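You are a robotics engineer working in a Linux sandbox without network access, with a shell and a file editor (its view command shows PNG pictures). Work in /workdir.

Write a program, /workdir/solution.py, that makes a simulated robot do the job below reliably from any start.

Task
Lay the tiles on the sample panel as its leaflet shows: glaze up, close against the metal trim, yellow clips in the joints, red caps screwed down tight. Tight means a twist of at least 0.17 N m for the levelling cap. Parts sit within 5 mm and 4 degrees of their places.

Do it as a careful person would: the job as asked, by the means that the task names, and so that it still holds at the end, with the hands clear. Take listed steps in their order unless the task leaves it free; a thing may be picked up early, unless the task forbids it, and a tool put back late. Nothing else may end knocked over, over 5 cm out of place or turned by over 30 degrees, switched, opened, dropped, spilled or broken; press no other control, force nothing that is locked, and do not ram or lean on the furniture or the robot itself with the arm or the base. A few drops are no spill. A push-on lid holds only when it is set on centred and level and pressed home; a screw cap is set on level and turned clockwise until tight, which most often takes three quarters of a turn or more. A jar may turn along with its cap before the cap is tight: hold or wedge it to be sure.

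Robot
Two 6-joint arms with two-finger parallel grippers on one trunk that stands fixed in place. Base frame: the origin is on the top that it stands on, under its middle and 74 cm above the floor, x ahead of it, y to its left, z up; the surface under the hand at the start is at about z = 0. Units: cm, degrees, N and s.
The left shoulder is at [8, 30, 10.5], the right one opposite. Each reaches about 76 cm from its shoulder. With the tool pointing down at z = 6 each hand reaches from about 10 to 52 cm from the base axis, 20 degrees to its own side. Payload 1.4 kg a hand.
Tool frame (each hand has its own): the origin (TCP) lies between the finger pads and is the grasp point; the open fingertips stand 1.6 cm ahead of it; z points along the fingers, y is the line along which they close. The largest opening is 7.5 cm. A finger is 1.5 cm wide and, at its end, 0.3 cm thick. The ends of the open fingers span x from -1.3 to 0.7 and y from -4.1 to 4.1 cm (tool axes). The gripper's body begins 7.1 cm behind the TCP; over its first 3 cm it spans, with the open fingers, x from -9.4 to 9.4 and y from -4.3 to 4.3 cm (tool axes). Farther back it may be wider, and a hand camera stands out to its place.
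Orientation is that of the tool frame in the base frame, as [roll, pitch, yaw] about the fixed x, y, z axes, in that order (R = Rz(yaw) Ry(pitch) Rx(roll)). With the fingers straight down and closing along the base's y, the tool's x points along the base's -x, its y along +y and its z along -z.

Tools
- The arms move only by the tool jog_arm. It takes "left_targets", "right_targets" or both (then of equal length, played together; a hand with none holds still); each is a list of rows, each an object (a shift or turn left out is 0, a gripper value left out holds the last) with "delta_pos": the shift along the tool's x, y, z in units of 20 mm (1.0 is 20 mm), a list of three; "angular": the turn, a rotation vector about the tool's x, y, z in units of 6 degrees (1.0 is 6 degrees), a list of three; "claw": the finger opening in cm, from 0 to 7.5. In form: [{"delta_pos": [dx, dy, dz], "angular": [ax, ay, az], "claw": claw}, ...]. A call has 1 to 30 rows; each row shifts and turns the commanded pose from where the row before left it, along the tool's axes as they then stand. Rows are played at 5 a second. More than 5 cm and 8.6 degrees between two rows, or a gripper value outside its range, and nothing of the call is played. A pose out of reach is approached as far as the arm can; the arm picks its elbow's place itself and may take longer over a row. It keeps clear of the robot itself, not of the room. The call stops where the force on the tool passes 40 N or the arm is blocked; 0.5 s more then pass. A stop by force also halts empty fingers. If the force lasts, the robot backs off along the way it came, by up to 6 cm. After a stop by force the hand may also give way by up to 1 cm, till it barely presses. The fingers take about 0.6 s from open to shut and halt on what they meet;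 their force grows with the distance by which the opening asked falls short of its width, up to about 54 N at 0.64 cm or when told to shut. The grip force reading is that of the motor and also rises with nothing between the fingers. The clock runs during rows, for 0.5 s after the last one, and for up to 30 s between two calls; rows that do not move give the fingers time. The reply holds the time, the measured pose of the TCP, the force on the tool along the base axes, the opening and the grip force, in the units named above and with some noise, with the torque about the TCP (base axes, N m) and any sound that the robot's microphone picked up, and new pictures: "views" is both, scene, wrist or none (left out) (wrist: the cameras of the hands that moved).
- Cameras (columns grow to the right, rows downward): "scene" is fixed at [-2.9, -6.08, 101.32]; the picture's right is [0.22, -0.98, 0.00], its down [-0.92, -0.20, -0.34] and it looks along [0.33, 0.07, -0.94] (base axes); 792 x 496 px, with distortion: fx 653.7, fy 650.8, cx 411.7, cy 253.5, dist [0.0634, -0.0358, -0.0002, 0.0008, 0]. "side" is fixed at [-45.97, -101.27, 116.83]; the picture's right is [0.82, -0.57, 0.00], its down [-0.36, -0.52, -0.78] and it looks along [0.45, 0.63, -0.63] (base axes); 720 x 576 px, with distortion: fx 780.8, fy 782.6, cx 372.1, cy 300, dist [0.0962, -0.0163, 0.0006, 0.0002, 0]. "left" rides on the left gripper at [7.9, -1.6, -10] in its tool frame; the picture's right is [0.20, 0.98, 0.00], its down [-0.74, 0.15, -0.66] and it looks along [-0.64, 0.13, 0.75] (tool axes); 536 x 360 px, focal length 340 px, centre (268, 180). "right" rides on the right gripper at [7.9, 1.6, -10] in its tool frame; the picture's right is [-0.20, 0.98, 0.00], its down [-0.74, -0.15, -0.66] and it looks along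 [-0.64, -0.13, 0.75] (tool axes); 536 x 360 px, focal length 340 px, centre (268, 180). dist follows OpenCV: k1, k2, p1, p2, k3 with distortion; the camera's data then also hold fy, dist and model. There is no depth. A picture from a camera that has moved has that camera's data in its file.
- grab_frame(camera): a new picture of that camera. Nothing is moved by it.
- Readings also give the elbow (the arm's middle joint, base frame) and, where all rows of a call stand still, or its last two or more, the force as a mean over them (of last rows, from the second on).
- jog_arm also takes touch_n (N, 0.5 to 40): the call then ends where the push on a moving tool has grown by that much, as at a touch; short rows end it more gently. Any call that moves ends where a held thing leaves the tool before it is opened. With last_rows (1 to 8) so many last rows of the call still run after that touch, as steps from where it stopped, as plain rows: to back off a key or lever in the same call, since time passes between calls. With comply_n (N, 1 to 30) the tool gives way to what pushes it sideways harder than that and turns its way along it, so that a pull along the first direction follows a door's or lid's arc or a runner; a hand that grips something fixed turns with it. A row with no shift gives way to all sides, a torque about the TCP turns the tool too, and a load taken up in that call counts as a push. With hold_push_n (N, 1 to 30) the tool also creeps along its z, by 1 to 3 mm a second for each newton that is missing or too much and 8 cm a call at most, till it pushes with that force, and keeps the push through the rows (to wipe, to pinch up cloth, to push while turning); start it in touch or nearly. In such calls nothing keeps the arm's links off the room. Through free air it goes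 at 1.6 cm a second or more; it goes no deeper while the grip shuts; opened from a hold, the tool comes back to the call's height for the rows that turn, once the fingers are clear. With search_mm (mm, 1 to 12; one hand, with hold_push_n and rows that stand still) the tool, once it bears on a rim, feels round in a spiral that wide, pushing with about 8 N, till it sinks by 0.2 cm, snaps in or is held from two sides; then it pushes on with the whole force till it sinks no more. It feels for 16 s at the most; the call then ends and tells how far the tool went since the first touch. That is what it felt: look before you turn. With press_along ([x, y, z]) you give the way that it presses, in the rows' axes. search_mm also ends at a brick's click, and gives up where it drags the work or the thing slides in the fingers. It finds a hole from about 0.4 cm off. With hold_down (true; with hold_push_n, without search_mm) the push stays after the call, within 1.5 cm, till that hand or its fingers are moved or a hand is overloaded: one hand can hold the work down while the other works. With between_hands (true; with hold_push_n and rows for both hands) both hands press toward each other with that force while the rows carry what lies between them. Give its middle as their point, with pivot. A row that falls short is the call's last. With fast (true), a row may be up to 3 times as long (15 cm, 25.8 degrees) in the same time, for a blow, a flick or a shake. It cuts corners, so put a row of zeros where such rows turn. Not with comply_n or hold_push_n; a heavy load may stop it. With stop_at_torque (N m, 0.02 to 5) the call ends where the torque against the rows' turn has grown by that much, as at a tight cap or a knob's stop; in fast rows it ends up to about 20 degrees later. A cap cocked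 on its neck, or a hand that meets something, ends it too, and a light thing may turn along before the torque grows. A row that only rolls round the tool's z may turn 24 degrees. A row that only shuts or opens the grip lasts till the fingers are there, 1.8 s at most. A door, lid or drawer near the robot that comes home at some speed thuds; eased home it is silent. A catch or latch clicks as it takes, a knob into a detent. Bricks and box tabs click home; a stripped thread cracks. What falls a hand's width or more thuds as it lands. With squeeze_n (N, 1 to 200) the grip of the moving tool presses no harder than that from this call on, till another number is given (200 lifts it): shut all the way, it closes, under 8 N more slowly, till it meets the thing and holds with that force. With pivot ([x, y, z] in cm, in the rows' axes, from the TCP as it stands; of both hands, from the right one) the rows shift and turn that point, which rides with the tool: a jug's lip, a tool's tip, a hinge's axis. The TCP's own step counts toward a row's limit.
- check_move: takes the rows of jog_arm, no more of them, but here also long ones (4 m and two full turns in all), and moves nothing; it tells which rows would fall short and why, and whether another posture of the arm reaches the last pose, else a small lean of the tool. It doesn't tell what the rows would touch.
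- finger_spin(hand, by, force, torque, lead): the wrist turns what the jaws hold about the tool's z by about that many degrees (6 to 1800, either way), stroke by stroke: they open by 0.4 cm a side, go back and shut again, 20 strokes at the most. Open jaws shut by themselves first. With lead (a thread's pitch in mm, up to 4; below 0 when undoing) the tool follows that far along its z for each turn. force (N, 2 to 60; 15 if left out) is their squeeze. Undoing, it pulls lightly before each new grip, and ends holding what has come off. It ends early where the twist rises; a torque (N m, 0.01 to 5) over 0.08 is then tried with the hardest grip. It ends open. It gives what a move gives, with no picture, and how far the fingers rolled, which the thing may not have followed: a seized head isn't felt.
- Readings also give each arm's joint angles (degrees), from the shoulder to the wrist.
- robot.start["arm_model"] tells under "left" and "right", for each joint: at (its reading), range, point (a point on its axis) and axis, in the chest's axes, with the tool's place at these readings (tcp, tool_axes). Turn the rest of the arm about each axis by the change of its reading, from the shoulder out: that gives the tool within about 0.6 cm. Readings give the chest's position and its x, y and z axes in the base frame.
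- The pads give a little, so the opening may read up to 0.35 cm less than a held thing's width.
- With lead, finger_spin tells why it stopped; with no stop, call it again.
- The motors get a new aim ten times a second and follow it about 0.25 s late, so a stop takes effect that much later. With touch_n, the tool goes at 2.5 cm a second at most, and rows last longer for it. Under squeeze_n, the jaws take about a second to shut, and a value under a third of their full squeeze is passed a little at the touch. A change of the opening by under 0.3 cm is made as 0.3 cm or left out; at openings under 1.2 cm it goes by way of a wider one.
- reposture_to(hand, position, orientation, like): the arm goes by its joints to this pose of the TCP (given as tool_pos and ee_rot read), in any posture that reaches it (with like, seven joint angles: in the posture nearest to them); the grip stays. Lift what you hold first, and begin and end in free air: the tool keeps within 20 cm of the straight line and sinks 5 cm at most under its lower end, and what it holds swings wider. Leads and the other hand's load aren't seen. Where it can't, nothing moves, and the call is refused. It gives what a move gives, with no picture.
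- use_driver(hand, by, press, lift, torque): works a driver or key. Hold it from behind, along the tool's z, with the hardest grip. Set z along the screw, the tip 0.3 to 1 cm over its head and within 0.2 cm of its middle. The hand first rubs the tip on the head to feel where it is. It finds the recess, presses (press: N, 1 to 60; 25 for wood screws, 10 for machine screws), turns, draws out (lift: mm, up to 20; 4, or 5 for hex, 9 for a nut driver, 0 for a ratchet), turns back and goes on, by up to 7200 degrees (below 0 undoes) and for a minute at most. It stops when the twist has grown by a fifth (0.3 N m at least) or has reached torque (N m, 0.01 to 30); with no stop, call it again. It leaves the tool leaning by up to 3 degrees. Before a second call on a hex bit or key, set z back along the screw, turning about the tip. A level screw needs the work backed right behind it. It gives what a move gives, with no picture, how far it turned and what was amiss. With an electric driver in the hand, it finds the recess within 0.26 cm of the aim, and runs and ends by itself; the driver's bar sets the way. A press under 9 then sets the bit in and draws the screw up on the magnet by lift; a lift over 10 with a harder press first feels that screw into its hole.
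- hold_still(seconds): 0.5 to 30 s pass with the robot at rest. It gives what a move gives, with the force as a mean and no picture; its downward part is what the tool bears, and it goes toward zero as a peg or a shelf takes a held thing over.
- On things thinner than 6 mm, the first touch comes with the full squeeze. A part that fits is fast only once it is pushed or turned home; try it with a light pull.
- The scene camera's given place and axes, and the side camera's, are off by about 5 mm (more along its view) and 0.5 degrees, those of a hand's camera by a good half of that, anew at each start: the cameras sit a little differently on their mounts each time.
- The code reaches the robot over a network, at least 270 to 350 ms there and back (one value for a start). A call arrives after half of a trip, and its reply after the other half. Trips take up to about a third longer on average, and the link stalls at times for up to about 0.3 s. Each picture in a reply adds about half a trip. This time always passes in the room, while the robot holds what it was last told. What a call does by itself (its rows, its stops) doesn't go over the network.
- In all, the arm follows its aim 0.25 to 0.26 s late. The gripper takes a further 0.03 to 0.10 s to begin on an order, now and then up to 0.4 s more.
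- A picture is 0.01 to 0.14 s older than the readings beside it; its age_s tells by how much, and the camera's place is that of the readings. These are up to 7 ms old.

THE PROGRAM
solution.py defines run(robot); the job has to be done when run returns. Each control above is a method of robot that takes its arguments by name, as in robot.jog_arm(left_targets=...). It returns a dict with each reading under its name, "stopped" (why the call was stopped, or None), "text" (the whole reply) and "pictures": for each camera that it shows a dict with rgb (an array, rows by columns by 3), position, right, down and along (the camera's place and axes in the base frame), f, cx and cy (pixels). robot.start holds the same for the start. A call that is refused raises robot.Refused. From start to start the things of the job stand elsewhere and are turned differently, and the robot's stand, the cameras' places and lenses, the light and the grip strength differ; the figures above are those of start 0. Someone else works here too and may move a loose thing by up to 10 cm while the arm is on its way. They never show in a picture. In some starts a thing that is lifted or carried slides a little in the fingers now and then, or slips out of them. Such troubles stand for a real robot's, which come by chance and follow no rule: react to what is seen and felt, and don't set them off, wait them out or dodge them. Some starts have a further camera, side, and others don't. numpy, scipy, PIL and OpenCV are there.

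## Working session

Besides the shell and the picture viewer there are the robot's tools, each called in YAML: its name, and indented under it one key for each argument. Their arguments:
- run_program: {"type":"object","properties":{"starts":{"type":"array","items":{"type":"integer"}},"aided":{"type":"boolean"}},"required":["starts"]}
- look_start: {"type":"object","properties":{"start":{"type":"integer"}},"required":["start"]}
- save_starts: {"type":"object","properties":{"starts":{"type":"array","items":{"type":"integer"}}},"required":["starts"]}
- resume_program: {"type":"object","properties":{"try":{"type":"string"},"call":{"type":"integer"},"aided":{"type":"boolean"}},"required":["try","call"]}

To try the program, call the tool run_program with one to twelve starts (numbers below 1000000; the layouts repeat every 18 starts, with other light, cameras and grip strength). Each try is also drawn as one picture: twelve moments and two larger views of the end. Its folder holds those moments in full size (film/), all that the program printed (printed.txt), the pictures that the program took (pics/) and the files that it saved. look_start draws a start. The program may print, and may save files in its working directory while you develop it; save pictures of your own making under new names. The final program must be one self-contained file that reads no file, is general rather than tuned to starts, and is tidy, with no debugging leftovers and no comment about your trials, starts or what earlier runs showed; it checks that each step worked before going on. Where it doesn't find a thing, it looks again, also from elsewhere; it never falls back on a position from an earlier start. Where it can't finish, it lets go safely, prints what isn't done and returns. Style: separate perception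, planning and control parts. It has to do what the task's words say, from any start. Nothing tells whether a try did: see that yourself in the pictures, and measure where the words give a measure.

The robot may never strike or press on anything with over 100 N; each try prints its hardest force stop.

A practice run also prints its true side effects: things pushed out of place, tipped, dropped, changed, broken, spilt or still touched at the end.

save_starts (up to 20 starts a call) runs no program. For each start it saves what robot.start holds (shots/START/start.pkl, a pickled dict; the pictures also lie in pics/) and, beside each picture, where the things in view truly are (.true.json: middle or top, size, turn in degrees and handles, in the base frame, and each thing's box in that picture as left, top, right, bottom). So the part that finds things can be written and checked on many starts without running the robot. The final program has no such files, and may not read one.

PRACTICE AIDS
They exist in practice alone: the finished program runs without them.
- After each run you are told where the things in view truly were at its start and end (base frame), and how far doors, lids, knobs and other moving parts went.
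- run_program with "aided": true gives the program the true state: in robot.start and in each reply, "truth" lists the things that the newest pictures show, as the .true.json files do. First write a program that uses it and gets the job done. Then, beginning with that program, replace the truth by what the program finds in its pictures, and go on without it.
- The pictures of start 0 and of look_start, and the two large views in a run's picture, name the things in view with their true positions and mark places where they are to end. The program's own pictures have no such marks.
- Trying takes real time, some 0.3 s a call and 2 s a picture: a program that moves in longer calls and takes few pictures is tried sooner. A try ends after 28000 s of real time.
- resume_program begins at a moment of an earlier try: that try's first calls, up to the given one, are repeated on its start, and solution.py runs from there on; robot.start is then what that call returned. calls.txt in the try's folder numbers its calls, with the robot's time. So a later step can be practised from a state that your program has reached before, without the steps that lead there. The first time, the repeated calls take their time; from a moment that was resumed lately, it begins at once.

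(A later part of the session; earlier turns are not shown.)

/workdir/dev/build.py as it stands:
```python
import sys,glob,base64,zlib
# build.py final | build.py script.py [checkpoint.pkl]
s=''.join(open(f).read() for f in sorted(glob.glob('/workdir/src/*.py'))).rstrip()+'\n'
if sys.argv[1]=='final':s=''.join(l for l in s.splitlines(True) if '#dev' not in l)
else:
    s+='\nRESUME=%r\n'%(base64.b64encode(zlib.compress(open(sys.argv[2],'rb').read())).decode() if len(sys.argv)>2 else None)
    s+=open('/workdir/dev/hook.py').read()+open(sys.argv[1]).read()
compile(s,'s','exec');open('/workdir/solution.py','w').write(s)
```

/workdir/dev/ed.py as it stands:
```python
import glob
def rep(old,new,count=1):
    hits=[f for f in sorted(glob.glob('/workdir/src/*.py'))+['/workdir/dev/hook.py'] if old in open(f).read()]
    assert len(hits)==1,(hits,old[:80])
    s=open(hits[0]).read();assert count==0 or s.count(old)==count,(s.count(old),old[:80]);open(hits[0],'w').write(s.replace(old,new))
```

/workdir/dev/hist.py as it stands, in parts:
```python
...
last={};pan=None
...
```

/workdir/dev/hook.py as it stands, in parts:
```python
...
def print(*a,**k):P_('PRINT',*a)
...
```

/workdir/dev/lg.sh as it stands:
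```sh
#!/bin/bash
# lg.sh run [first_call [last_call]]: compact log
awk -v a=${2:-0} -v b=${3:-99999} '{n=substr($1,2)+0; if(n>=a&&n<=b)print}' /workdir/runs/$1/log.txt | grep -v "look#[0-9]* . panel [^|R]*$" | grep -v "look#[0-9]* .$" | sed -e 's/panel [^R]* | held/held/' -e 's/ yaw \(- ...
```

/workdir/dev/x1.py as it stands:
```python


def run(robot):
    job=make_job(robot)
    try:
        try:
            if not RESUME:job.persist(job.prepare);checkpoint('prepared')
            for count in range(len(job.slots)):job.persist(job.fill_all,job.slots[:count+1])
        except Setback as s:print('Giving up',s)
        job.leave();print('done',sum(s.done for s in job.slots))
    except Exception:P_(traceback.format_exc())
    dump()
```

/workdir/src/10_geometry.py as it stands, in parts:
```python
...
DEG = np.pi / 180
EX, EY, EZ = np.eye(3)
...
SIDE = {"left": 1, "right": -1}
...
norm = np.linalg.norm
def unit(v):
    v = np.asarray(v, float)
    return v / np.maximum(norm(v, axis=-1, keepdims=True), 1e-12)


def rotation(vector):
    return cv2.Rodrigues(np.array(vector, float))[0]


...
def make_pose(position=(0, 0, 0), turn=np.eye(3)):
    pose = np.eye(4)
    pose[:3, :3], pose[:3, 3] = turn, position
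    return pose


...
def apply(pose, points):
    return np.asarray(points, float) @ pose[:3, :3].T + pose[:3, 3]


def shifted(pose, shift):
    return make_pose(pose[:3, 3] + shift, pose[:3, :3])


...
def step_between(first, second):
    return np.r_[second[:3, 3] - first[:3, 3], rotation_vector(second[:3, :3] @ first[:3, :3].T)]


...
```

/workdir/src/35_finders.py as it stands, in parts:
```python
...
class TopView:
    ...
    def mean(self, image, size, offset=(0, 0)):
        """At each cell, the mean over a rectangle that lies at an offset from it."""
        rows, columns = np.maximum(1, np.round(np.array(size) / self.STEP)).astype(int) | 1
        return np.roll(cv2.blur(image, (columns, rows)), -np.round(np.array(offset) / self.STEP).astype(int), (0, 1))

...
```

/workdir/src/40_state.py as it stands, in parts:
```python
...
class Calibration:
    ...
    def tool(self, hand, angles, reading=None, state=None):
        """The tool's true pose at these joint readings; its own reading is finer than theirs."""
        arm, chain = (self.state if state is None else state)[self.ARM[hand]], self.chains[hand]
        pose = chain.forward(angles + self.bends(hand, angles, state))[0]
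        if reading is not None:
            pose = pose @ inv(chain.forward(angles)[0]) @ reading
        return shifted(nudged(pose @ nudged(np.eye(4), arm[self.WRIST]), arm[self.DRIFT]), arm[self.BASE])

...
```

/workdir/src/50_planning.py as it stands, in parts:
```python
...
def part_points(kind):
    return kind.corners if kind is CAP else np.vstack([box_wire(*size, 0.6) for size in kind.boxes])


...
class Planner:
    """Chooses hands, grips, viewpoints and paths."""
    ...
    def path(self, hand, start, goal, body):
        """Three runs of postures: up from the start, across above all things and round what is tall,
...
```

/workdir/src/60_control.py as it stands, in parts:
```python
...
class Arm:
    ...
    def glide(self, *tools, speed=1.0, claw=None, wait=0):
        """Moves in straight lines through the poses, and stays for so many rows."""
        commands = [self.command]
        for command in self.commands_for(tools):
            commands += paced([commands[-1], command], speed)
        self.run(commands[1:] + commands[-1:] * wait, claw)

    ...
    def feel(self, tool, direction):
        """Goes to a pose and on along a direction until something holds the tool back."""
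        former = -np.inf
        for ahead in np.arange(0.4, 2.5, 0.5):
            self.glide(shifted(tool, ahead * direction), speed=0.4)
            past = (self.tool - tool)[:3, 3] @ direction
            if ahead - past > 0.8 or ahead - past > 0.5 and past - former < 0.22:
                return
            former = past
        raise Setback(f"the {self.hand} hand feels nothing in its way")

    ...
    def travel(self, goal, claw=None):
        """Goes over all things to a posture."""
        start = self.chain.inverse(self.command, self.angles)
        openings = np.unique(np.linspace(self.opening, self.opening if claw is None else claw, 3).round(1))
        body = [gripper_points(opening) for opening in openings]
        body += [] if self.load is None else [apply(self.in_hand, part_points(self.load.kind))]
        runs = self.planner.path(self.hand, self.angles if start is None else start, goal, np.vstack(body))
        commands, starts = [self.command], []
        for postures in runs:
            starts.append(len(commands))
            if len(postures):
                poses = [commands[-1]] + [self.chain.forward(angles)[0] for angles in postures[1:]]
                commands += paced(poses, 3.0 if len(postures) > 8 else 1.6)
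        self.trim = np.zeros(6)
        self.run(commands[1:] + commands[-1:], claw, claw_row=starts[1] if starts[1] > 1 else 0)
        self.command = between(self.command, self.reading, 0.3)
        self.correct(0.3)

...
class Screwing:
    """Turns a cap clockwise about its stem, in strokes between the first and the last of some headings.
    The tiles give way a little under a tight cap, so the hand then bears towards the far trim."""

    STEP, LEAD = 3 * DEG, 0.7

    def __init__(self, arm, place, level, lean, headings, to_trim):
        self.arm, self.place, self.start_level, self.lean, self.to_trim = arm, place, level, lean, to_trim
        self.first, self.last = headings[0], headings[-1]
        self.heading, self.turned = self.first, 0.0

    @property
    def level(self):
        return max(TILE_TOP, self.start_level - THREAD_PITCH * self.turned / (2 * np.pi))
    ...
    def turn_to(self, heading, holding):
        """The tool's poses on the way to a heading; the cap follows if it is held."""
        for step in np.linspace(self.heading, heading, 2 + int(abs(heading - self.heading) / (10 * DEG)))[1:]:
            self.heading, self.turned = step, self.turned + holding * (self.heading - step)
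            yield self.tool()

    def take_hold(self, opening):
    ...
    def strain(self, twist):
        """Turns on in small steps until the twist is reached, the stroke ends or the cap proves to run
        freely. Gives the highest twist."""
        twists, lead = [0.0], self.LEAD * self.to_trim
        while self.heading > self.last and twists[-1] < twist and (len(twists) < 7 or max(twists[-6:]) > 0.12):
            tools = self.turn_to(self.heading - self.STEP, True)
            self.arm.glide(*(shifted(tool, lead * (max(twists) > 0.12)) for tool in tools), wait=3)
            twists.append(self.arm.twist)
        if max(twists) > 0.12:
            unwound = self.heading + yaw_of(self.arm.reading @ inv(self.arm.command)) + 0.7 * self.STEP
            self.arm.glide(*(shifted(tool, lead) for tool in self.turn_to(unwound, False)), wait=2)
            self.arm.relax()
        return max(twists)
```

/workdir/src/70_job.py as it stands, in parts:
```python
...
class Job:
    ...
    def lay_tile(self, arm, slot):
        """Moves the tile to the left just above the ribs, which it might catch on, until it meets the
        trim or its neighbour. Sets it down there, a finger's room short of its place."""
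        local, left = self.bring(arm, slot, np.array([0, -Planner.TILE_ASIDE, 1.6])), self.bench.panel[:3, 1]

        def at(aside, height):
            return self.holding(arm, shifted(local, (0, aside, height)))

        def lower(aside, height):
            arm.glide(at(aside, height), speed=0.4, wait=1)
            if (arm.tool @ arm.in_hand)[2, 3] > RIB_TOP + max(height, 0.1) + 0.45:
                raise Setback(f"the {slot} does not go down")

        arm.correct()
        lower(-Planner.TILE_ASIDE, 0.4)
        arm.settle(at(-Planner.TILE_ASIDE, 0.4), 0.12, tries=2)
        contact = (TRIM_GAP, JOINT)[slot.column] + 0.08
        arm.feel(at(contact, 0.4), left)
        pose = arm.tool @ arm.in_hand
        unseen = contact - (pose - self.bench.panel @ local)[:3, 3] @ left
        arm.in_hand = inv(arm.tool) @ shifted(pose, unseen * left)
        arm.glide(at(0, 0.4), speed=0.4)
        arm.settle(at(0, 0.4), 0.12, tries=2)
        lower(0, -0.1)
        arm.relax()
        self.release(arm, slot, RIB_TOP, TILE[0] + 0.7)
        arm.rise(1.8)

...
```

```bash
cd /workdir && python dev/build.py dev/x1.py
```

```text
(no output)
```

run_program:
  starts: [13,5]
  aided: true

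```text
start 13: the program ran to its end; ended at 1303 s after 596 calls; force stops 0; side effects: none; picture: runs/024_start13/film.png
truly, at the start (base frame, cm): tile sample panel middle [38.5, 19.5, 2.7], turned -90.0 degrees; green brick tile middle [46.0, 47.0, 2.2], turned -90.0 degrees; white brick tile middle [46.0, -8.0, 2.2], turned -90.0 degrees; white brick tile middle [37.8, -8.0, 2.2], turned -90.0 degrees; green brick tile middle [37.8, 47.0, 2.2], turned -90.0 degrees; green brick tile middle [29.6, 47.0, 2.2], turned -90.0 degrees; white brick tile middle [29.6, -8.0, 2.2], turned -90.0 degrees; levelling clip middle [21.7, 47.8, 2.9], turned 6.0 degrees; levelling clip middle [23.0, 42.1, 2.9], turned 43.0 degrees; levelling clip middle [23.0, 36.0, 2.9], turned 176.0 degrees; levelling clip middle [25.3, 25.8, 2.9], turned -18.0 degrees; levelling cap middle [23.0, 17.6, 2.4], turned 151.0 degrees; levelling cap middle [20.0, 9.0, 2.4], turned 171.0 degrees; levelling cap middle [13.9, 4.9, 1.5], turned 118.0 degrees; levelling cap middle [8.0, -6.6, 1.5], turned 152.0 degrees; wax tin middle [23.0, 83.5, 1.0], turned -90.0 degrees
truly, at the end (base frame, cm): tile sample panel middle [38.6, 19.6, 2.7], turned -90.0 degrees; green brick tile middle [34.0, 27.3, 4.1], turned 90.0 degrees; white brick tile middle [33.9, 12.2, 4.1], turned -90.0 degrees; white brick tile middle [39.4, 27.2, 4.0], turned -89.0 degrees; green brick tile middle [39.3, 12.1, 4.0], turned 92.0 degrees; green brick tile middle [44.6, 27.2, 3.9], turned 90.0 degrees; white brick tile middle [44.6, 12.1, 3.9], turned -90.0 degrees; levelling clip middle [36.7, 8.9, 5.4], turned -94.0 degrees; levelling clip middle [42.0, 30.2, 5.2], turned -92.0 degrees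; levelling clip middle [36.7, 24.2, 5.4], turned 86.0 degrees; levelling clip middle [41.9, 14.9, 5.2], turned -93.0 degrees; levelling cap middle [42.0, 14.9, 5.9], turned -159.0 degrees; levelling cap middle [42.0, 30.2, 5.9], turned -156.0 degrees; levelling cap middle [36.7, 24.2, 6.0], turned 151.0 degrees; levelling cap middle [36.8, 8.9, 6.0], turned 49.0 degrees; wax tin middle [23.0, 83.5, 1.0], turned -90.0 degrees
[596 1302] PRINT done 14

start 5: the program ran to its end; ended at 1306 s after 597 calls; force stops 0; side effects: none; picture: runs/024_start5/film.png
truly, at the start (base frame, cm): tile sample panel middle [38.5, 9.5, 2.7], turned -90.0 degrees; green brick tile middle [46.0, 37.0, 2.2], turned -90.0 degrees; white brick tile middle [46.0, -18.0, 2.2], turned -90.0 degrees; white brick tile middle [37.8, -18.0, 2.2], turned -90.0 degrees; green brick tile middle [37.8, 37.0, 2.2], turned -90.0 degrees; green brick tile middle [29.6, 37.0, 2.2], turned -90.0 degrees; white brick tile middle [29.6, -18.0, 2.2], turned -90.0 degrees; levelling clip middle [21.8, 37.2, 2.9], turned -19.0 degrees; levelling clip middle [17.3, 30.0, 2.4], turned 121.0 degrees; levelling clip middle [17.0, 22.1, 2.3], turned -35.0 degrees; levelling clip middle [19.9, 15.7, 2.9], turned -55.0 degrees; levelling cap middle [10.8, 8.6, 1.5], turned -11.0 degrees; levelling cap middle [11.9, -3.1, 1.5], turned -44.0 degrees; levelling cap middle [20.0, -14.1, 2.4], turned 39.0 degrees; levelling cap middle [23.0, -21.0, 2.4], turned -13.0 degrees; tile sample kit board middle [34.5, 9.5, 0.9], turned -90.0 degrees
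truly, at the end (base frame, cm): tile sample panel middle [38.6, 9.5, 2.7], turned -90.0 degrees; green brick tile middle [39.3, 2.1, 3.9], turned 91.0 degrees; white brick tile middle [44.6, 2.0, 3.9], turned -90.0 degrees; white brick tile middle [33.9, 2.0, 3.9], turned -91.0 degrees; green brick tile middle [44.6, 17.2, 3.9], turned 90.0 degrees; green brick tile middle [33.9, 17.2, 3.9], turned 91.0 degrees; white brick tile middle [39.3, 17.2, 3.9], turned -88.0 degrees; levelling clip middle [42.0, 20.2, 5.1], turned -93.0 degrees; levelling clip middle [36.6, -1.1, 5.1], turned -93.0 degrees; levelling clip middle [36.6, 14.2, 5.1], turned -93.0 degrees; levelling clip middle [42.0, 4.9, 5.1], turned -92.0 degrees; levelling cap middle [36.6, 14.2, 5.8], turned -35.0 degrees; levelling cap middle [42.0, 20.2, 5.8], turned -87.0 degrees; levelling cap middle [42.0, 4.9, 5.8], turned 48.0 degrees; levelling cap middle [36.6, -1.1, 5.8], turned -39.0 degrees; wax tin middle [23.0, 73.5, 1.0], turned -90.0 degrees
[597 1306] PRINT done 14
```

```bash
cd /workdir && for s in 13 5; do grep "PRINT\|feel\|STOP stopped in row [0-9]* ([a-z]* hand): the [^t]\|strain" runs/024_start$s/log.txt | cut -c1-150; python dev/hist.py 024_start$s | tail -1; done; python - <<'E'
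import pickle,numpy as np
T=pickle.load(open('/workdir/runs/024_start13/trace.pkl','rb'));last=None
for n,c,k,r,cm in T:
    if n>330:
        th=r.get('truth') or []
        if isinstance(th,dict):th=th.get('things',[])
        z={(round(t['centre'][0]/5.3),round(t['centre'][1]/7),t['name'][0]):(t['centre'][2],t['tilt']) for t in th if 'brick' in t['name']}
        if last is None:last={}
        ch={a:b for a,b in z.items() if last.get(a,(0,0))[0]!=b[0]}
        if ch:print(n,ch)
        last.update(z)
E
```

```text
[31 76] feel past 0.17 lag [0.03 0.82 0.44] est-true [0.08 0.33 0.06] true [-3.8 -7.6 3.9] yaw 89 tilt 1
[64 131] feel past 0.07 lag [0.04 0.91 0.24] est-true [0.03 0.18 0.12] true [-3.7 -22.6 4.3] yaw -91 tilt 3
[160 299] feel past -0.04 lag [0.08 1.06 0.28] est-true [-0.03 0.07 0.13] true [-9. -7.6 4.2] yaw -91 tilt 2
[191 355] feel past 0.02 lag [0.08 0.98 0.28] est-true [-0.05 0.14 -0.09] true [-9. -22.6 4.1] yaw 90 tilt 2
[270 505] feel past 0.08 lag [0.18 0.79 0.25] est-true [-0.03 0.24 -0.05] true [-14.4 -7.6 4.3] yaw 90 tilt 1
[298 556] STOP stopped in row 4 (right hand): the held thing left the tool; the commanded pose is now the measured one
[298 556] PRINT Setback: the right arm stopped: stopped in row 4 (right hand): the held thing left the tool; the commanded pose is now the measured on
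[321 611] feel past -0.21 lag [-0.01 1.2 0.34] est-true [-0.28 -0.12 -0.05] true [-13.9 -22.6 4.3] yaw -91 tilt 3
[408 830] strain from 65 to 49 turned 1126 peak 0.45
[470 983] strain from 71 to 50 turned 1126 peak 0.39
[528 1135] strain from 69 to 53 turned 1122 peak 0.38
[589 1290] strain from 59 to 44 turned 1122 peak 0.39
[596 1302] PRINT done 14
END T1L(0 -0.1 0 tilt1) T1R(0 0.1 0 tilt1) T2L(0.1 -0.1 1 tilt1) T2R(0 0.1 2 tilt1) T3L(0 0 0 tilt1) T3R(-0.1 0.2 0 tilt1) c1L(0.1 -0.1 -2 tilt1) c1R(0 -0.1 -3 tilt1) c2L(0.1 -0.1 -4 tilt1) c2R(0.1 -0.1 -4 tilt1)
[31 76] feel past 0.01 lag [0.14 0.85 0.39] est-true [0.07 0.18 0.] true [-3.8 -7.6 4.2] yaw 89 tilt 1
[66 139] feel past -0.12 lag [0.08 1.2 0.19] est-true [-0.07 -0.01 -0.01] true [-3.6 -22.6 4.8] yaw -91 tilt 2
[157 311] feel past 0.01 lag [0.03 0.67 0.28] est-true [-0.08 0.16 0.2] true [-8.8 -7.6 4.] yaw -90 tilt 0
[197 381] feel past 0.01 lag [0.12 0.84 0.41] est-true [0.1 0.13 -0.09] true [-9.3 -22.6 4.4] yaw 89 tilt 2
[296 580] feel past 0.04 lag [-0.11 0.95 0.04] est-true [0.02 0.19 -0.08] true [-14.2 -7.6 4.3] yaw 90 tilt 2
[326 638] feel past 0.00 lag [0.05 0.81 0.03] est-true [-0.11 0.13 0.29] true [-14.1 -22.6 4.4] yaw -91 tilt 3
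[405 830] strain from 68 to 56 turned 1120 peak 0.39
[464 981] strain from 52 to 39 turned 1116 peak 0.41
[527 1136] strain from 70 to 55 turned 1121 peak 0.43
[590 1292] strain from 89 to 74 turned 1122 peak 0.41
[597 1306] PRINT done 14
END T1L(0 0 0) T1R(0 0.1 0) T2L(0 0 2) T2R(0 0.2 1) T3L(-0.1 0 1) T3R(-0.1 0.1 -1) c1L(0.1 0 -3) c1R(0.1 0 -2) c2L(0 0 -3) c2R(0 0 -3)
331 {(6, 4, 'g'): (3.9, 0), (6, 2, 'w'): (3.9, 0), (7, 4, 'w'): (3.9, 0), (7, 2, 'g'): (3.9, 0), (8, 4, 'g'): (3.9, 0), (8, 2, 'w'): (3.9, 0)}
402 {(7, 4, 'w'): (4.0, 1)}
408 {(7, 4, 'w'): (3.9, 1)}
464 {(7, 2, 'g'): (4.0, 1)}
471 {(7, 2, 'g'): (3.9, 0)}
522 {(6, 4, 'g'): (4.1, 1), (7, 4, 'w'): (4.0, 1)}
583 {(6, 2, 'w'): (4.1, 1), (7, 2, 'g'): (4.0, 1)}
```

```bash
cd /workdir && python dev/tr.py runs/024_start13 515 528 | sed -e 's/jog_ar//' -e 's/ w [0-9. ]*//' -e 's/t [0-9.]* //' | cut -c1-175; python dev/hist.py 024_start13 515 530|cut -c1-200;  python dev/tr.py runs/024_start5 519 527 | sed -e 's/jog_ar//' -e 's/ w [0-9. ]*//' -e 's/t [0-9.]* //' | cut -c1-175; W=200 dev/lg.sh 024_start13 286 322 | cut -c1-200
```

```text
515  l 1  4.3 [36.8, 24.01, 7.37] [178.2, -0.2, 91.2] lag [0.06 0.03 0.27] [ 0.3 -0.4 -0.9] F [0.7, 1.0, 0.0] T [0.0, 0.03, 0.03]
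516  l 26  4.3 [36.93, 24.13, 7.34] [-178.5, 1.2, -89.3] lag [-0.1  -0.03  0.18] [-0.1 -0.3 -0.4] F [0.5, 0.5, 0.3] T [0.0, -0.01, -0.01]
517  l 1   [36.77, 24.04, 7.29] [-178.6, 1.2, -89.3] lag [-0.03 -0.    0.22] [-0.1 -0.5 -0.5] F [0.8, 0.3, -0.2] T [0.06, 0.01, -0.03]
518  l 1  0.0 [36.74, 24.03, 7.31] [-178.5, 1.2, -89.0] lag [-0.    0.01  0.2 ] [-0.1 -0.4 -0.8] F [0.5, 0.2, 0.2] T [0.01, 0.01, 0.0]
519  l 26 {'stop_at_torque': 0.14}  [36.65, 24.04, 7.23] [-178.8, 1.6, -110.9] lag [ 0.12 -0.06  0.39] [   5.3    2.  -158.8] F [0.9, 0.1, -0.2] T [-0.09, 0.03, -0.05]stopped 
520  l 4   [36.65, 24.06, 7.22] [-179.0, 1.5, -112.8] lag [ 0.14 -0.    0.05] [ 0.3 -0.1 -1.1] F [-1.9, -0.1, 0.6] T [0.0, -0.2, 0.12]
521  l 4   [36.65, 24.03, 7.23] [-179.1, 1.5, -115.3] lag [0.13 0.03 0.03] [ 0.3 -0.2 -1.6] F [-1.0, -0.6, 0.6] T [0.06, -0.07, 0.14]
522  l 5   [36.79, 24.07, 7.42] [179.7, 0.9, -118.5] lag [ 0.69 -0.01 -0.16] [ 0.3 -1.5 -1.4] F [-2.5, 1.2, -0.6] T [-0.11, -0.24, 0.19]
523  l 4   [36.8, 24.06, 7.42] [179.5, 0.7, -120.9] lag [ 0.68 -0.01 -0.17] [ 0.4 -1.7 -2. ] F [-2.9, 0.5, -0.6] T [-0.03, -0.21, 0.25]
524  l 4   [36.81, 24.08, 7.42] [179.6, 0.6, -123.2] lag [ 0.66 -0.03 -0.17] [ 0.5 -1.7 -2.7] F [-2.0, -0.6, -0.3] T [0.08, 0.09, 0.31]
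525  l 4   [36.81, 24.05, 7.41] [179.5, 0.5, -125.9] lag [ 0.66  0.   -0.17] [ 0.6 -1.8 -3. ] F [-1.2, -1.7, 0.3] T [0.04, -0.02, 0.35]
526  l 4   [36.81, 24.05, 7.4] [179.3, 0.2, -128.8] lag [ 0.65  0.   -0.16] [ 0.7 -2.1 -3.1] F [-1.1, -0.5, -0.2] T [-0.01, -0.05, 0.38]
527  l 4   [36.83, 24.09, 7.41] [179.5, 0.5, -128.1] lag [ 0.64 -0.04 -0.16] [ 0.5 -1.8  1.4] F [-0.4, 0.0, 2.1] T [-0.03, 0.08, -0.04]
528  l 2   [36.74, 24.1, 7.44] [179.3, 0.2, -128.1] lag [ 0.09 -0.01 -0.03] [ 0.1 -0.3 -0. ] F [-3.0, 0.5, -1.3] T [-0.07, -0.3, 0.07]
515 c2L(0.1 0 -2)
519 T2L(0 0 2) c2L(0 0 -3)
521 T2L(0.1 0 1)
522 T3L(-0.1 0 0 tilt1) T2L(0.1 0 1 tilt1) T1L(0 0 0 tilt1) c1L(0.1 0 -2 tilt1) c2L(0.1 0 -3 tilt1)
523 T2L(0.1 0 2 tilt1) c2L(0.1 0 -4 tilt1)
525 T3L(0 0 0 tilt1)
526 T3L(0 0.1 0 tilt1) T2L(0.1 -0.1 2 tilt1)
527 T3L(-0.1 0.1 0 tilt1) T3R(-0.1 0.2 0) T2L(0.1 0 2 tilt1)
END T1L(0 -0.1 0 tilt1) T1R(0 0.1 0 tilt1) T2L(0.1 -0.1 1 tilt1) T2R(0 0.1 2 tilt1) T3L(0 0 0 tilt1) T3R(-0.1 0.2 0 tilt1) c1L(0.1 -0.1 -2 tilt1) c1R(0 -0.1 -3 tilt1) c2L(0.1 -0.1 -4 tilt1) c2R(0.1 -0
519  l 4   [36.57, 14.11, 7.41] [179.4, -2.4, -110.2] lag [0.11 0.01 0.12] [-0.2 -0.2 -1.4] F [-1.4, 1.0, -0.2] T [-0.21, -0.21, 0.1]
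520  l 4   [36.58, 14.09, 7.44] [179.4, -2.4, -112.8] lag [0.09 0.02 0.08] [-0.3 -0.3 -1.8] F [-1.6, 0.0, 0.4] T [-0.17, -0.25, 0.17]
521  l 5   [36.73, 14.18, 7.61] [178.8, -2.8, -115.7] lag [ 0.64 -0.06 -0.09] [-0.3 -1.2 -1.9] F [-2.0, 0.2, 0.2] T [-0.11, -0.23, 0.21]
522  l 4   [36.73, 14.16, 7.61] [179.0, -2.9, -118.2] lag [ 0.63 -0.04 -0.09] [-0.2 -1.2 -2.4] F [-1.9, -0.3, -0.5] T [0.06, -0.19, 0.24]
523  l 4   [36.73, 14.16, 7.61] [179.1, -3.1, -121.0] lag [ 0.63 -0.04 -0.09] [-0.1 -1.3 -2.6] F [-2.4, 0.4, 0.7] T [0.01, -0.18, 0.31]
524  l 4   [36.74, 14.14, 7.62] [179.0, -3.4, -123.8] lag [ 0.61 -0.02 -0.1 ] [-0.1 -1.7 -2.7] F [-2.3, 0.1, -0.4] T [-0.06, -0.23, 0.32]
525  l 4   [36.72, 14.09, 7.6] [179.2, -3.4, -126.0] lag [ 0.62  0.03 -0.09] [-0.1 -1.7 -3.6] F [-2.0, -0.3, 0.4] T [0.09, -0.11, 0.43]
526  l 4   [36.8, 14.13, 7.56] [179.3, -3.3, -124.9] lag [ 0.55 -0.01 -0.04] [ 0.1 -1.3  1. ] F [-0.9, 0.3, 0.3] T [-0.18, -0.18, -0.12]
527  l 2   [36.73, 14.11, 7.57] [179.2, -3.4, -124.9] lag [ 0.07  0.02 -0.01] [ 0.  -0.1  0. ] F [-0.8, 0.8, -0.2] T [-0.08, -0.18, 0.01]
[287 532] locate green tile sd [0.02 0.03 0.02] 90/91 d [-0.01 0.19] est-true [-0.09 0.07 -0.02] true [-13.2 -7.6 3.9] 90 ERR [-0.16 0.] 0.2
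[287 532] == checkpoint green tile of row 3, left
[288 537] take white tile right [46.38 -8.63 1.7] lean 16 w 5.0
[290 543] look#64 r panel 45/49 REJ corr [-0.03 0.05 0.06 0.06 -0.02 0.08]
[290 543] measure white tile True 95/96 d [-0.6 1.1 -0.12 0.1 0.01 0.16] est-true [-0.35 0.93 -0.17] true [-1.1 -42.8 2.2] -90 tilt 0
[295 551] look#65 r | held 61/65 d [0.17 -0.03 -0.02 0.84 0.67 0.52] est-true [-0.33 0.7 -0.36] true [-1.1 -42.8 2.2] -90
[297 554] look#66 r panel 14/20 REJ corr [-0. 0. 0. 0. -0. 0.] | held 63/67 d [0. -0.01 -0.01 0.17 0.09 0.1] est-true [-0.28 0.69 -0.31] true [-1.4 -42.9 3.6] yaw -90 tilt 1
[298 556] STOP stopped in row 4 (right hand): the held thing left the tool; the commanded pose is now the measured one
[298 556] PRINT Setback: the right arm stopped: stopped in row 4 (right hand): the held thing left the tool; the commanded pose is now the measured one.
[298 556] relax lag [0. 0. 0. 0. 0. 0.] F [1.0, 1.5, 0.1] load at [-2. -40.91 6.24]
[302 564] scan wh?(46,-9,1.7) ca?(23,17,0.9) ca?(20,9,0.9) ca?(14,4,-0.0) ca?(8,-7,-0.0)
[304 573] locate clip sd [0.02 0.04 0.02] 43/49 d [0.01 0.] est-true [0.03 -0.05 0.03] true [-10.3 -25.9 5.1] -90 ERR [0.21 -0.05] 0.7
[304 573] == checkpoint clip of row 2, right
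[305 580] take white tile right [45.88 -8.63 1.7] lean 24 w 5.0
[307 586] measure white tile True 94/94 d [-0.15 0.21 0.01 0.16 -0.01 -1.25] est-true [0.09 0.08 -0.04] true [-1.4 -42.8 2.2] -91 tilt 0
[312 593] look#69 r panel 24/31 REJ corr [-0.02 0.01 -0.02 -0.01 -0.04 0.03] | held 62/62 d [-0.1 0.01 -0.01 0.14 -0.65 -0.07] est-true [0.13 0.1 -0.11] true [-1.5 -42.8 2.2] -91
[314 596] look#70 r held 62/62 d [0.01 0.01 -0.01 0.06 0. -0.02] est-true [0.13 0.16 -0.] true [-1.8 -43. 3.3] yaw -91 tilt 1
[316 601] look#71 r held 63/63 d [0.37 0.02 0.09 -1.06 -1.3 -0.06] est-true [-0.1 -0.29 0.06] true [-14.9 -24.5 4.1] yaw -90 tilt 2
[318 604] look#72 r panel 33/49 REJ corr [0. -0. 0.01 0.04 -0.01 -0.01] | held 62/63 d [0.01 -0.01 0.01 0.45 0.02 -0.02] est-true [-0.15 -0.18 0.05] true [-14.4 -24.2 5.1] yaw -90 tilt 1
[321 611] feel past -0.21 lag [-0.01 1.2 0.34] est-true [-0.28 -0.12 -0.05] true [-13.9 -22.6 4.3] yaw -91 tilt 3
```

```bash
cd /workdir && cat > dev/t.py <<'E'
exec(open('/workdir/dev/lib.py').read())
import pickle,glob
R=[]
for run in sorted(glob.glob('/workdir/runs/02[34]_*')):
    S=pickle.load(open(run+'/shots.pkl','rb'));T={e[0]:e for e in pickle.load(open(run+'/trace.pkl','rb'))}
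    for s in S:
        e=T.get(s['call']-1)
        if not e or e[1]!='jog_arm' or e[3]['stopped']:continue
        h=s['hand'];rows=e[2].get(h+'_targets')
        if not rows or len(rows)<10:continue
        cmd=e[4][h]
        for w in rows:cmd=cmd@make_pose(np.array(w['delta_pos'])*2.,rotation(np.array(w['angular'])*6*DEG))
        lag=step_between(s['reading'],cmd);r=s['reading'][:2,3]-(6,30*SIDE[h])
        R.append(('tile' in (s['load'] or ''),norm(r),lag[2],lag[:2]@unit(r)))
R=np.array(R,float)
for t in(0,1):
    for a in range(15,60,6):
        m=(R[:,0]==t)&(R[:,1]>=a)&(R[:,1]<a+6)
        if m.sum():print(t,a,m.sum(),'z %.2f+-%.2f radial %.2f+-%.2f'%(R[m,2].mean(),R[m,2].std(),R[m,3].mean(),R[m,3].std()))
E
python dev/t.py; ls runs/024_start13/ck*
```

```text
0 15 42 z -0.02+-0.11 radial -0.06+-0.15
0 21 38 z -0.10+-0.16 radial -0.00+-0.14
0 27 98 z -0.07+-0.12 radial 0.01+-0.11
0 33 140 z -0.11+-0.17 radial -0.01+-0.12
0 39 148 z -0.06+-0.19 radial 0.01+-0.11
0 45 55 z -0.05+-0.21 radial 0.02+-0.12
0 51 10 z -0.12+-0.19 radial 0.05+-0.08
1 27 3 z 0.09+-0.16 radial 0.13+-0.03
1 33 8 z 0.21+-0.12 radial 0.15+-0.17
1 39 18 z 0.33+-0.39 radial 0.03+-0.06
1 45 14 z 0.43+-0.72 radial 0.16+-0.08
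1 51 2 z 0.69+-0.19 radial 0.39+-0.03
runs/024_start13/ck_016.pkl
runs/024_start13/ck_050.pkl
runs/024_start13/ck_084.pkl
runs/024_start13/ck_115.pkl
runs/024_start13/ck_140.pkl
runs/024_start13/ck_177.pkl
runs/024_start13/ck_207.pkl
runs/024_start13/ck_232.pkl
runs/024_start13/ck_255.pkl
runs/024_start13/ck_287.pkl
runs/024_start13/ck_304.pkl
runs/024_start13/ck_343.pkl
runs/024_start13/ck_411.pkl
runs/024_start13/ck_473.pkl
runs/024_start13/ck_531.pkl
runs/024_start13/ck_592.pkl
```

```bash
cd /workdir && python dev/tr.py runs/024_start13 310 322 | sed -e 's/jog_ar//' -e 's/ w [0-9. ]*//' | grep -v grab| cut -c1-150; python dev/tr.py runs/024_start13 295 298 | sed -e 's/jog_ar//' -e 's/ w [0-9. ]*//' | grep -v grab| cut -c1-150
```

```text
310  r 1   t 591.5 [45.74, -7.73, 4.13] [-175.9, 27.9, -85.5] lag [-0.08  0.08  0.05] [-0.2  0.  -0.2] F [-1.1, 0.4, 0.4] T [0.0, 0.02, 0.02]
311  r 1  0.0 t 593.3 [45.74, -7.78, 4.16] [-176.2, 27.6, -85.7] lag [-0.08  0.13  0.02] [ 0.1 -0.2 -0.1] F [-0.2, -0.8, 0.9] T [0.08, -0.03, 0.01]
313  r 6   t 595.9 [45.4, -7.91, 5.33] [-177.4, 27.2, -86.3] lag [0.27 0.24 1.07] [ 0.6 -1.2 -0.1] F [-1.7, -1.5, -2.6] T [0.04, -0.06, 0.03]
315  r 18   t 601.1 [31.73, 10.94, 6.74] [-179.4, 26.8, -86.1] lag [0.07 0.24 0.96] [ 1.3 -0.9  0.1] F [1.4, 1.7, -0.7] T [0.02, 0.0, 0.02]
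317  r 9   t 604.4 [32.13, 11.34, 7.77] [-178.1, 26.9, -86.0] lag [0.21 0.13 0.34] [ 0.3 -0.7 -0.2] F [1.0, 0.2, -0.3] T [-0.03, 0.01, 0.01]
319  r 5   t 606.9 [32.39, 11.43, 6.97] [-177.8, 26.9, -86.0] lag [0.1  0.14 0.18] [ 0.5 -0.5 -0.1] F [-1.2, -1.8, -1.2] T [-0.01, -0.01, -0.02]
320  r 7   t 609.1 [32.5, 13.03, 6.86] [-178.2, 25.8, -86.3] lag [-0.01  0.73  0.34] [ 1.7 -0.7  0.1] F [-1.4, -3.2, -1.2] T [0.05, -0.02, 0.07]
321  r 3   t 610.6 [32.5, 13.06, 6.87] [-178.5, 25.2, -86.5] lag [-0.01  1.2   0.34] [ 2.3 -0.9  0.2] F [-0.6, -2.2, -2.3] T [0.06, 0.01, 0.06]
322  r 6   t 612.6 [32.56, 12.79, 6.75] [-177.4, 26.8, -86.1] lag [-0.07 -0.1   0.41] [ 0.6 -0.1  0.2] F [0.0, 1.5, -1.1] T [0.06, 0.0, -0.04]
296  r 6   t 553.5 [45.76, -6.78, 5.34] [-178.0, 19.2, -85.9] lag [0.23 0.12 0.64] [ 0.4 -0.8 -0.2] F [-0.6, -0.3, -1.2] T [0.01, 0.01, 0.02]
298  r 17   t 555.7 [45.36, -5.47, 8.77] [-177.2, 19.7, -85.5] lag [-12.99  16.89  -1.11] [1.6 2.5 0.8] F [1.0, 1.5, 0.1] T [0.01, -0.01, 0.01]stopped
```

```bash
cd /workdir && cat > /tmp/e4.py <<'E'
import sys;sys.path.insert(0,'/workdir/dev')
from ed import rep
rep('''        former = -np.inf
        for ahead in np.arange(0.4, 2.5, 0.5):
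            self.glide(shifted(tool, ahead * direction), speed=0.4)
            past = (self.tool - tool)[:3, 3] @ direction
            if ahead - past > 0.8 or ahead - past > 0.5 and past - former < 0.22:
                return
            former = past
''','''        former, risen = -np.inf, 0.0
        for ahead in np.arange(0.25, 2.4, 0.35):
            self.glide(shifted(tool, ahead * direction - risen * EZ), speed=0.4)
            past = (self.tool - tool)[:3, 3] @ direction
            if ahead - past > 0.75 or ahead - past > 0.45 and past - former < 0.15:
                return
            former, risen = past, risen + 0.7 * (self.tool - tool)[2, 3]
''')
rep('''        """Goes to a pose and on along a direction until something holds the tool back."""''','''        """Goes to a pose and on along a level direction until something holds the tool back."""''')
rep('''        body += [] if self.load is None else [apply(self.in_hand, part_points(self.load.kind))]
''','''        if self.load is not None:
            sag = 0.7 * (self.load.kind.shape == "tile")
            body.append(apply(self.in_hand, part_points(self.load.kind) - sag * EZ))
''')
rep("np.array([0, -Planner.TILE_ASIDE, 1.6])","np.array([0, -Planner.TILE_ASIDE, 2.0])")
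rep('''    The tiles give way a little under a tight cap, so the hand then bears towards the far trim."""

    STEP, LEAD = 3 * DEG, 0.7
''','''    The hand bears down lightly, which keeps the clip's foot in its lane. The tiles give way a little
    under a tight cap, so it then bears down more, and towards the far trim."""

    STEP, PRESS, LEAD = 3 * DEG, 0.3, 0.7
''')
rep('''            yield self.tool()
''','''            yield shifted(self.tool(), -self.PRESS * holding * EZ)
''')
rep("twists, lead = [0.0], self.LEAD * self.to_trim","twists, lead = [0.0], self.LEAD * (self.to_trim - EZ)")
E
python /tmp/e4.py; python dev/build.py dev/x1.py runs/024_start13/ck_473.pkl
```

```text
(no output)
```

resume_program:
  try: "024_start13"
  call: 473
  aided: true

```text
start 13: the program ran to its end; ended at 1309 s after 126 calls; force stops 0; side effects: none; picture: runs/025_start13/film.png
truly, at the start (base frame, cm): tile sample panel middle [38.5, 19.5, 2.7], turned -90.0 degrees; green brick tile middle [46.0, 47.0, 2.2], turned -90.0 degrees; white brick tile middle [46.0, -8.0, 2.2], turned -90.0 degrees; white brick tile middle [37.8, -8.0, 2.2], turned -90.0 degrees; green brick tile middle [37.8, 47.0, 2.2], turned -90.0 degrees; green brick tile middle [29.6, 47.0, 2.2], turned -90.0 degrees; white brick tile middle [29.6, -8.0, 2.2], turned -90.0 degrees; levelling clip middle [21.7, 47.8, 2.9], turned 6.0 degrees; levelling clip middle [23.0, 42.1, 2.9], turned 43.0 degrees; levelling clip middle [23.0, 36.0, 2.9], turned 176.0 degrees; levelling clip middle [25.3, 25.8, 2.9], turned -18.0 degrees; levelling cap middle [23.0, 17.6, 2.4], turned 151.0 degrees; levelling cap middle [20.0, 9.0, 2.4], turned 171.0 degrees; levelling cap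 middle [13.9, 4.9, 1.5], turned 118.0 degrees; levelling cap middle [8.0, -6.6, 1.5], turned 152.0 degrees; wax tin middle [23.0, 83.5, 1.0], turned -90.0 degrees
truly, at the end (base frame, cm): tile sample panel middle [38.6, 19.5, 2.7], turned -90.0 degrees; green brick tile middle [34.0, 27.2, 3.9], turned 90.0 degrees; white brick tile middle [33.8, 12.2, 3.9], turned -90.0 degrees; white brick tile middle [39.4, 27.2, 3.9], turned -88.0 degrees; green brick tile middle [39.3, 12.1, 3.9], turned 92.0 degrees; green brick tile middle [44.6, 27.2, 3.9], turned 90.0 degrees; white brick tile middle [44.6, 12.1, 3.9], turned -90.0 degrees; levelling clip middle [36.7, 8.9, 5.1], turned -93.0 degrees; levelling clip middle [42.0, 30.2, 5.1], turned -92.0 degrees; levelling clip middle [36.7, 24.2, 5.1], turned 87.0 degrees; levelling clip middle [41.9, 14.9, 5.1], turned -92.0 degrees; levelling cap middle [41.9, 14.9, 5.8], turned -159.0 degrees; levelling cap middle [42.0, 30.2, 5.8], turned -156.0 degrees; levelling cap middle [36.7, 24.2, 5.8], turned 154.0 degrees; levelling cap middle [36.7, 8.9, 5.8], turned 32.0 degrees; wax tin middle [23.0, 83.5, 1.0], turned -90.0 degrees
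[599 1309] PRINT done 14
```

```bash
cd /workdir && python dev/tr.py runs/025_start13 518 530 | sed -e 's/jog_ar//' -e 's/ w [0-9. ]*//' -e 's/t [0-9.]* //' | cut -c1-150; python dev/hist.py 025_start13 |tail -1; python dev/hist.py 025_start13 | grep -c tilt;  python dev/build.py dev/x1.py
```

```text
518  l 26 {'stop_at_torque': 0.14}  [36.7, 23.97, 7.2] [-178.7, 1.5, -107.2] lag [0.04 0.   0.23] [   5.3    2.3 -162.1] F [0.4, 0.0, 1.0] T [-0.07, 0
519  l 4   [36.69, 23.96, 7.17] [-178.7, 1.6, -108.6] lag [ 0.11  0.07 -0.22] [ 0.2  0.2 -1.6] F [0.2, 0.9, 0.9] T [-0.02, 0.11, 0.06]
520  l 4   [36.68, 23.95, 7.17] [-178.8, 1.7, -111.3] lag [ 0.12  0.08 -0.22] [ 0.2  0.2 -1.9] F [-0.4, 0.7, -0.2] T [0.04, 0.1, 0.15]
521  l 6   [36.73, 24.0, 7.11] [-179.3, 1.4, -114.6] lag [ 0.76  0.03 -0.87] [ 0.3 -0.4 -1.6] F [-2.3, 0.1, 3.8] T [0.01, -0.29, 0.16]
522  l 4   [36.73, 23.99, 7.1] [-179.7, 1.0, -117.5] lag [ 0.76  0.04 -0.86] [ 0.5 -0.9 -1.7] F [-2.4, -0.7, 4.0] T [-0.04, -0.32, 0.21]
523  l 4   [36.74, 23.98, 7.09] [-179.9, 1.0, -120.2] lag [ 0.74  0.05 -0.86] [ 0.5 -1.  -2. ] F [-3.9, 0.2, 2.8] T [-0.14, -0.4, 0.3]
524  l 4   [36.74, 23.99, 7.08] [180.0, 0.9, -122.7] lag [ 0.74  0.04 -0.85] [ 0.5 -1.1 -2.5] F [-2.8, -0.6, 2.5] T [-0.08, -0.31, 0.31]
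525  l 4   [36.74, 23.98, 7.08] [-179.9, 0.9, -124.8] lag [ 0.73  0.05 -0.86] [ 0.6 -1.  -3.4] F [-1.0, 0.3, 3.6] T [0.04, 0.0, 0.37]
526  l 4   [36.75, 23.98, 7.07] [180.0, 0.7, -127.6] lag [ 0.72  0.05 -0.85] [ 0.7 -1.2 -3.6] F [-0.4, 0.1, 5.1] T [-0.02, -0.1, 0.38]
527  l 4   [36.77, 24.0, 7.09] [-180.0, 0.7, -127.0] lag [ 0.71  0.03 -0.56] [ 0.6 -1.3  1.5] F [-1.3, 1.5, 4.1] T [-0.26, -0.18, -0.05]
528  l 3   [36.76, 24.08, 7.12] [-179.9, 0.7, -126.8] lag [ 0.01 -0.08 -0.03] [ 0.1  0.1 -0.2] F [1.2, -0.2, 1.3] T [-0.08, 0.12, 0.01]
529  l 1  4.3 [36.76, 24.04, 7.11] [-179.9, 0.7, -126.9] lag [ 0.01 -0.04 -0.02] [ 0.1  0.1 -0.1] F [-0.2, 0.3, -0.1] T [-0.01, -0.01, 0.01]
530 grab_frame {'camera': 'left'}
END T1L(0 0 0) T1R(0 0.2 0) T2L(0.1 0 2) T2R(0 0.2 2) T3L(0 0 0) T3R(-0.2 0.3 0) c1L(0.1 0 -2) c1R(0 0 -2) c2L(0.1 0 -3) c2R(0.1 0 -3)
10
```

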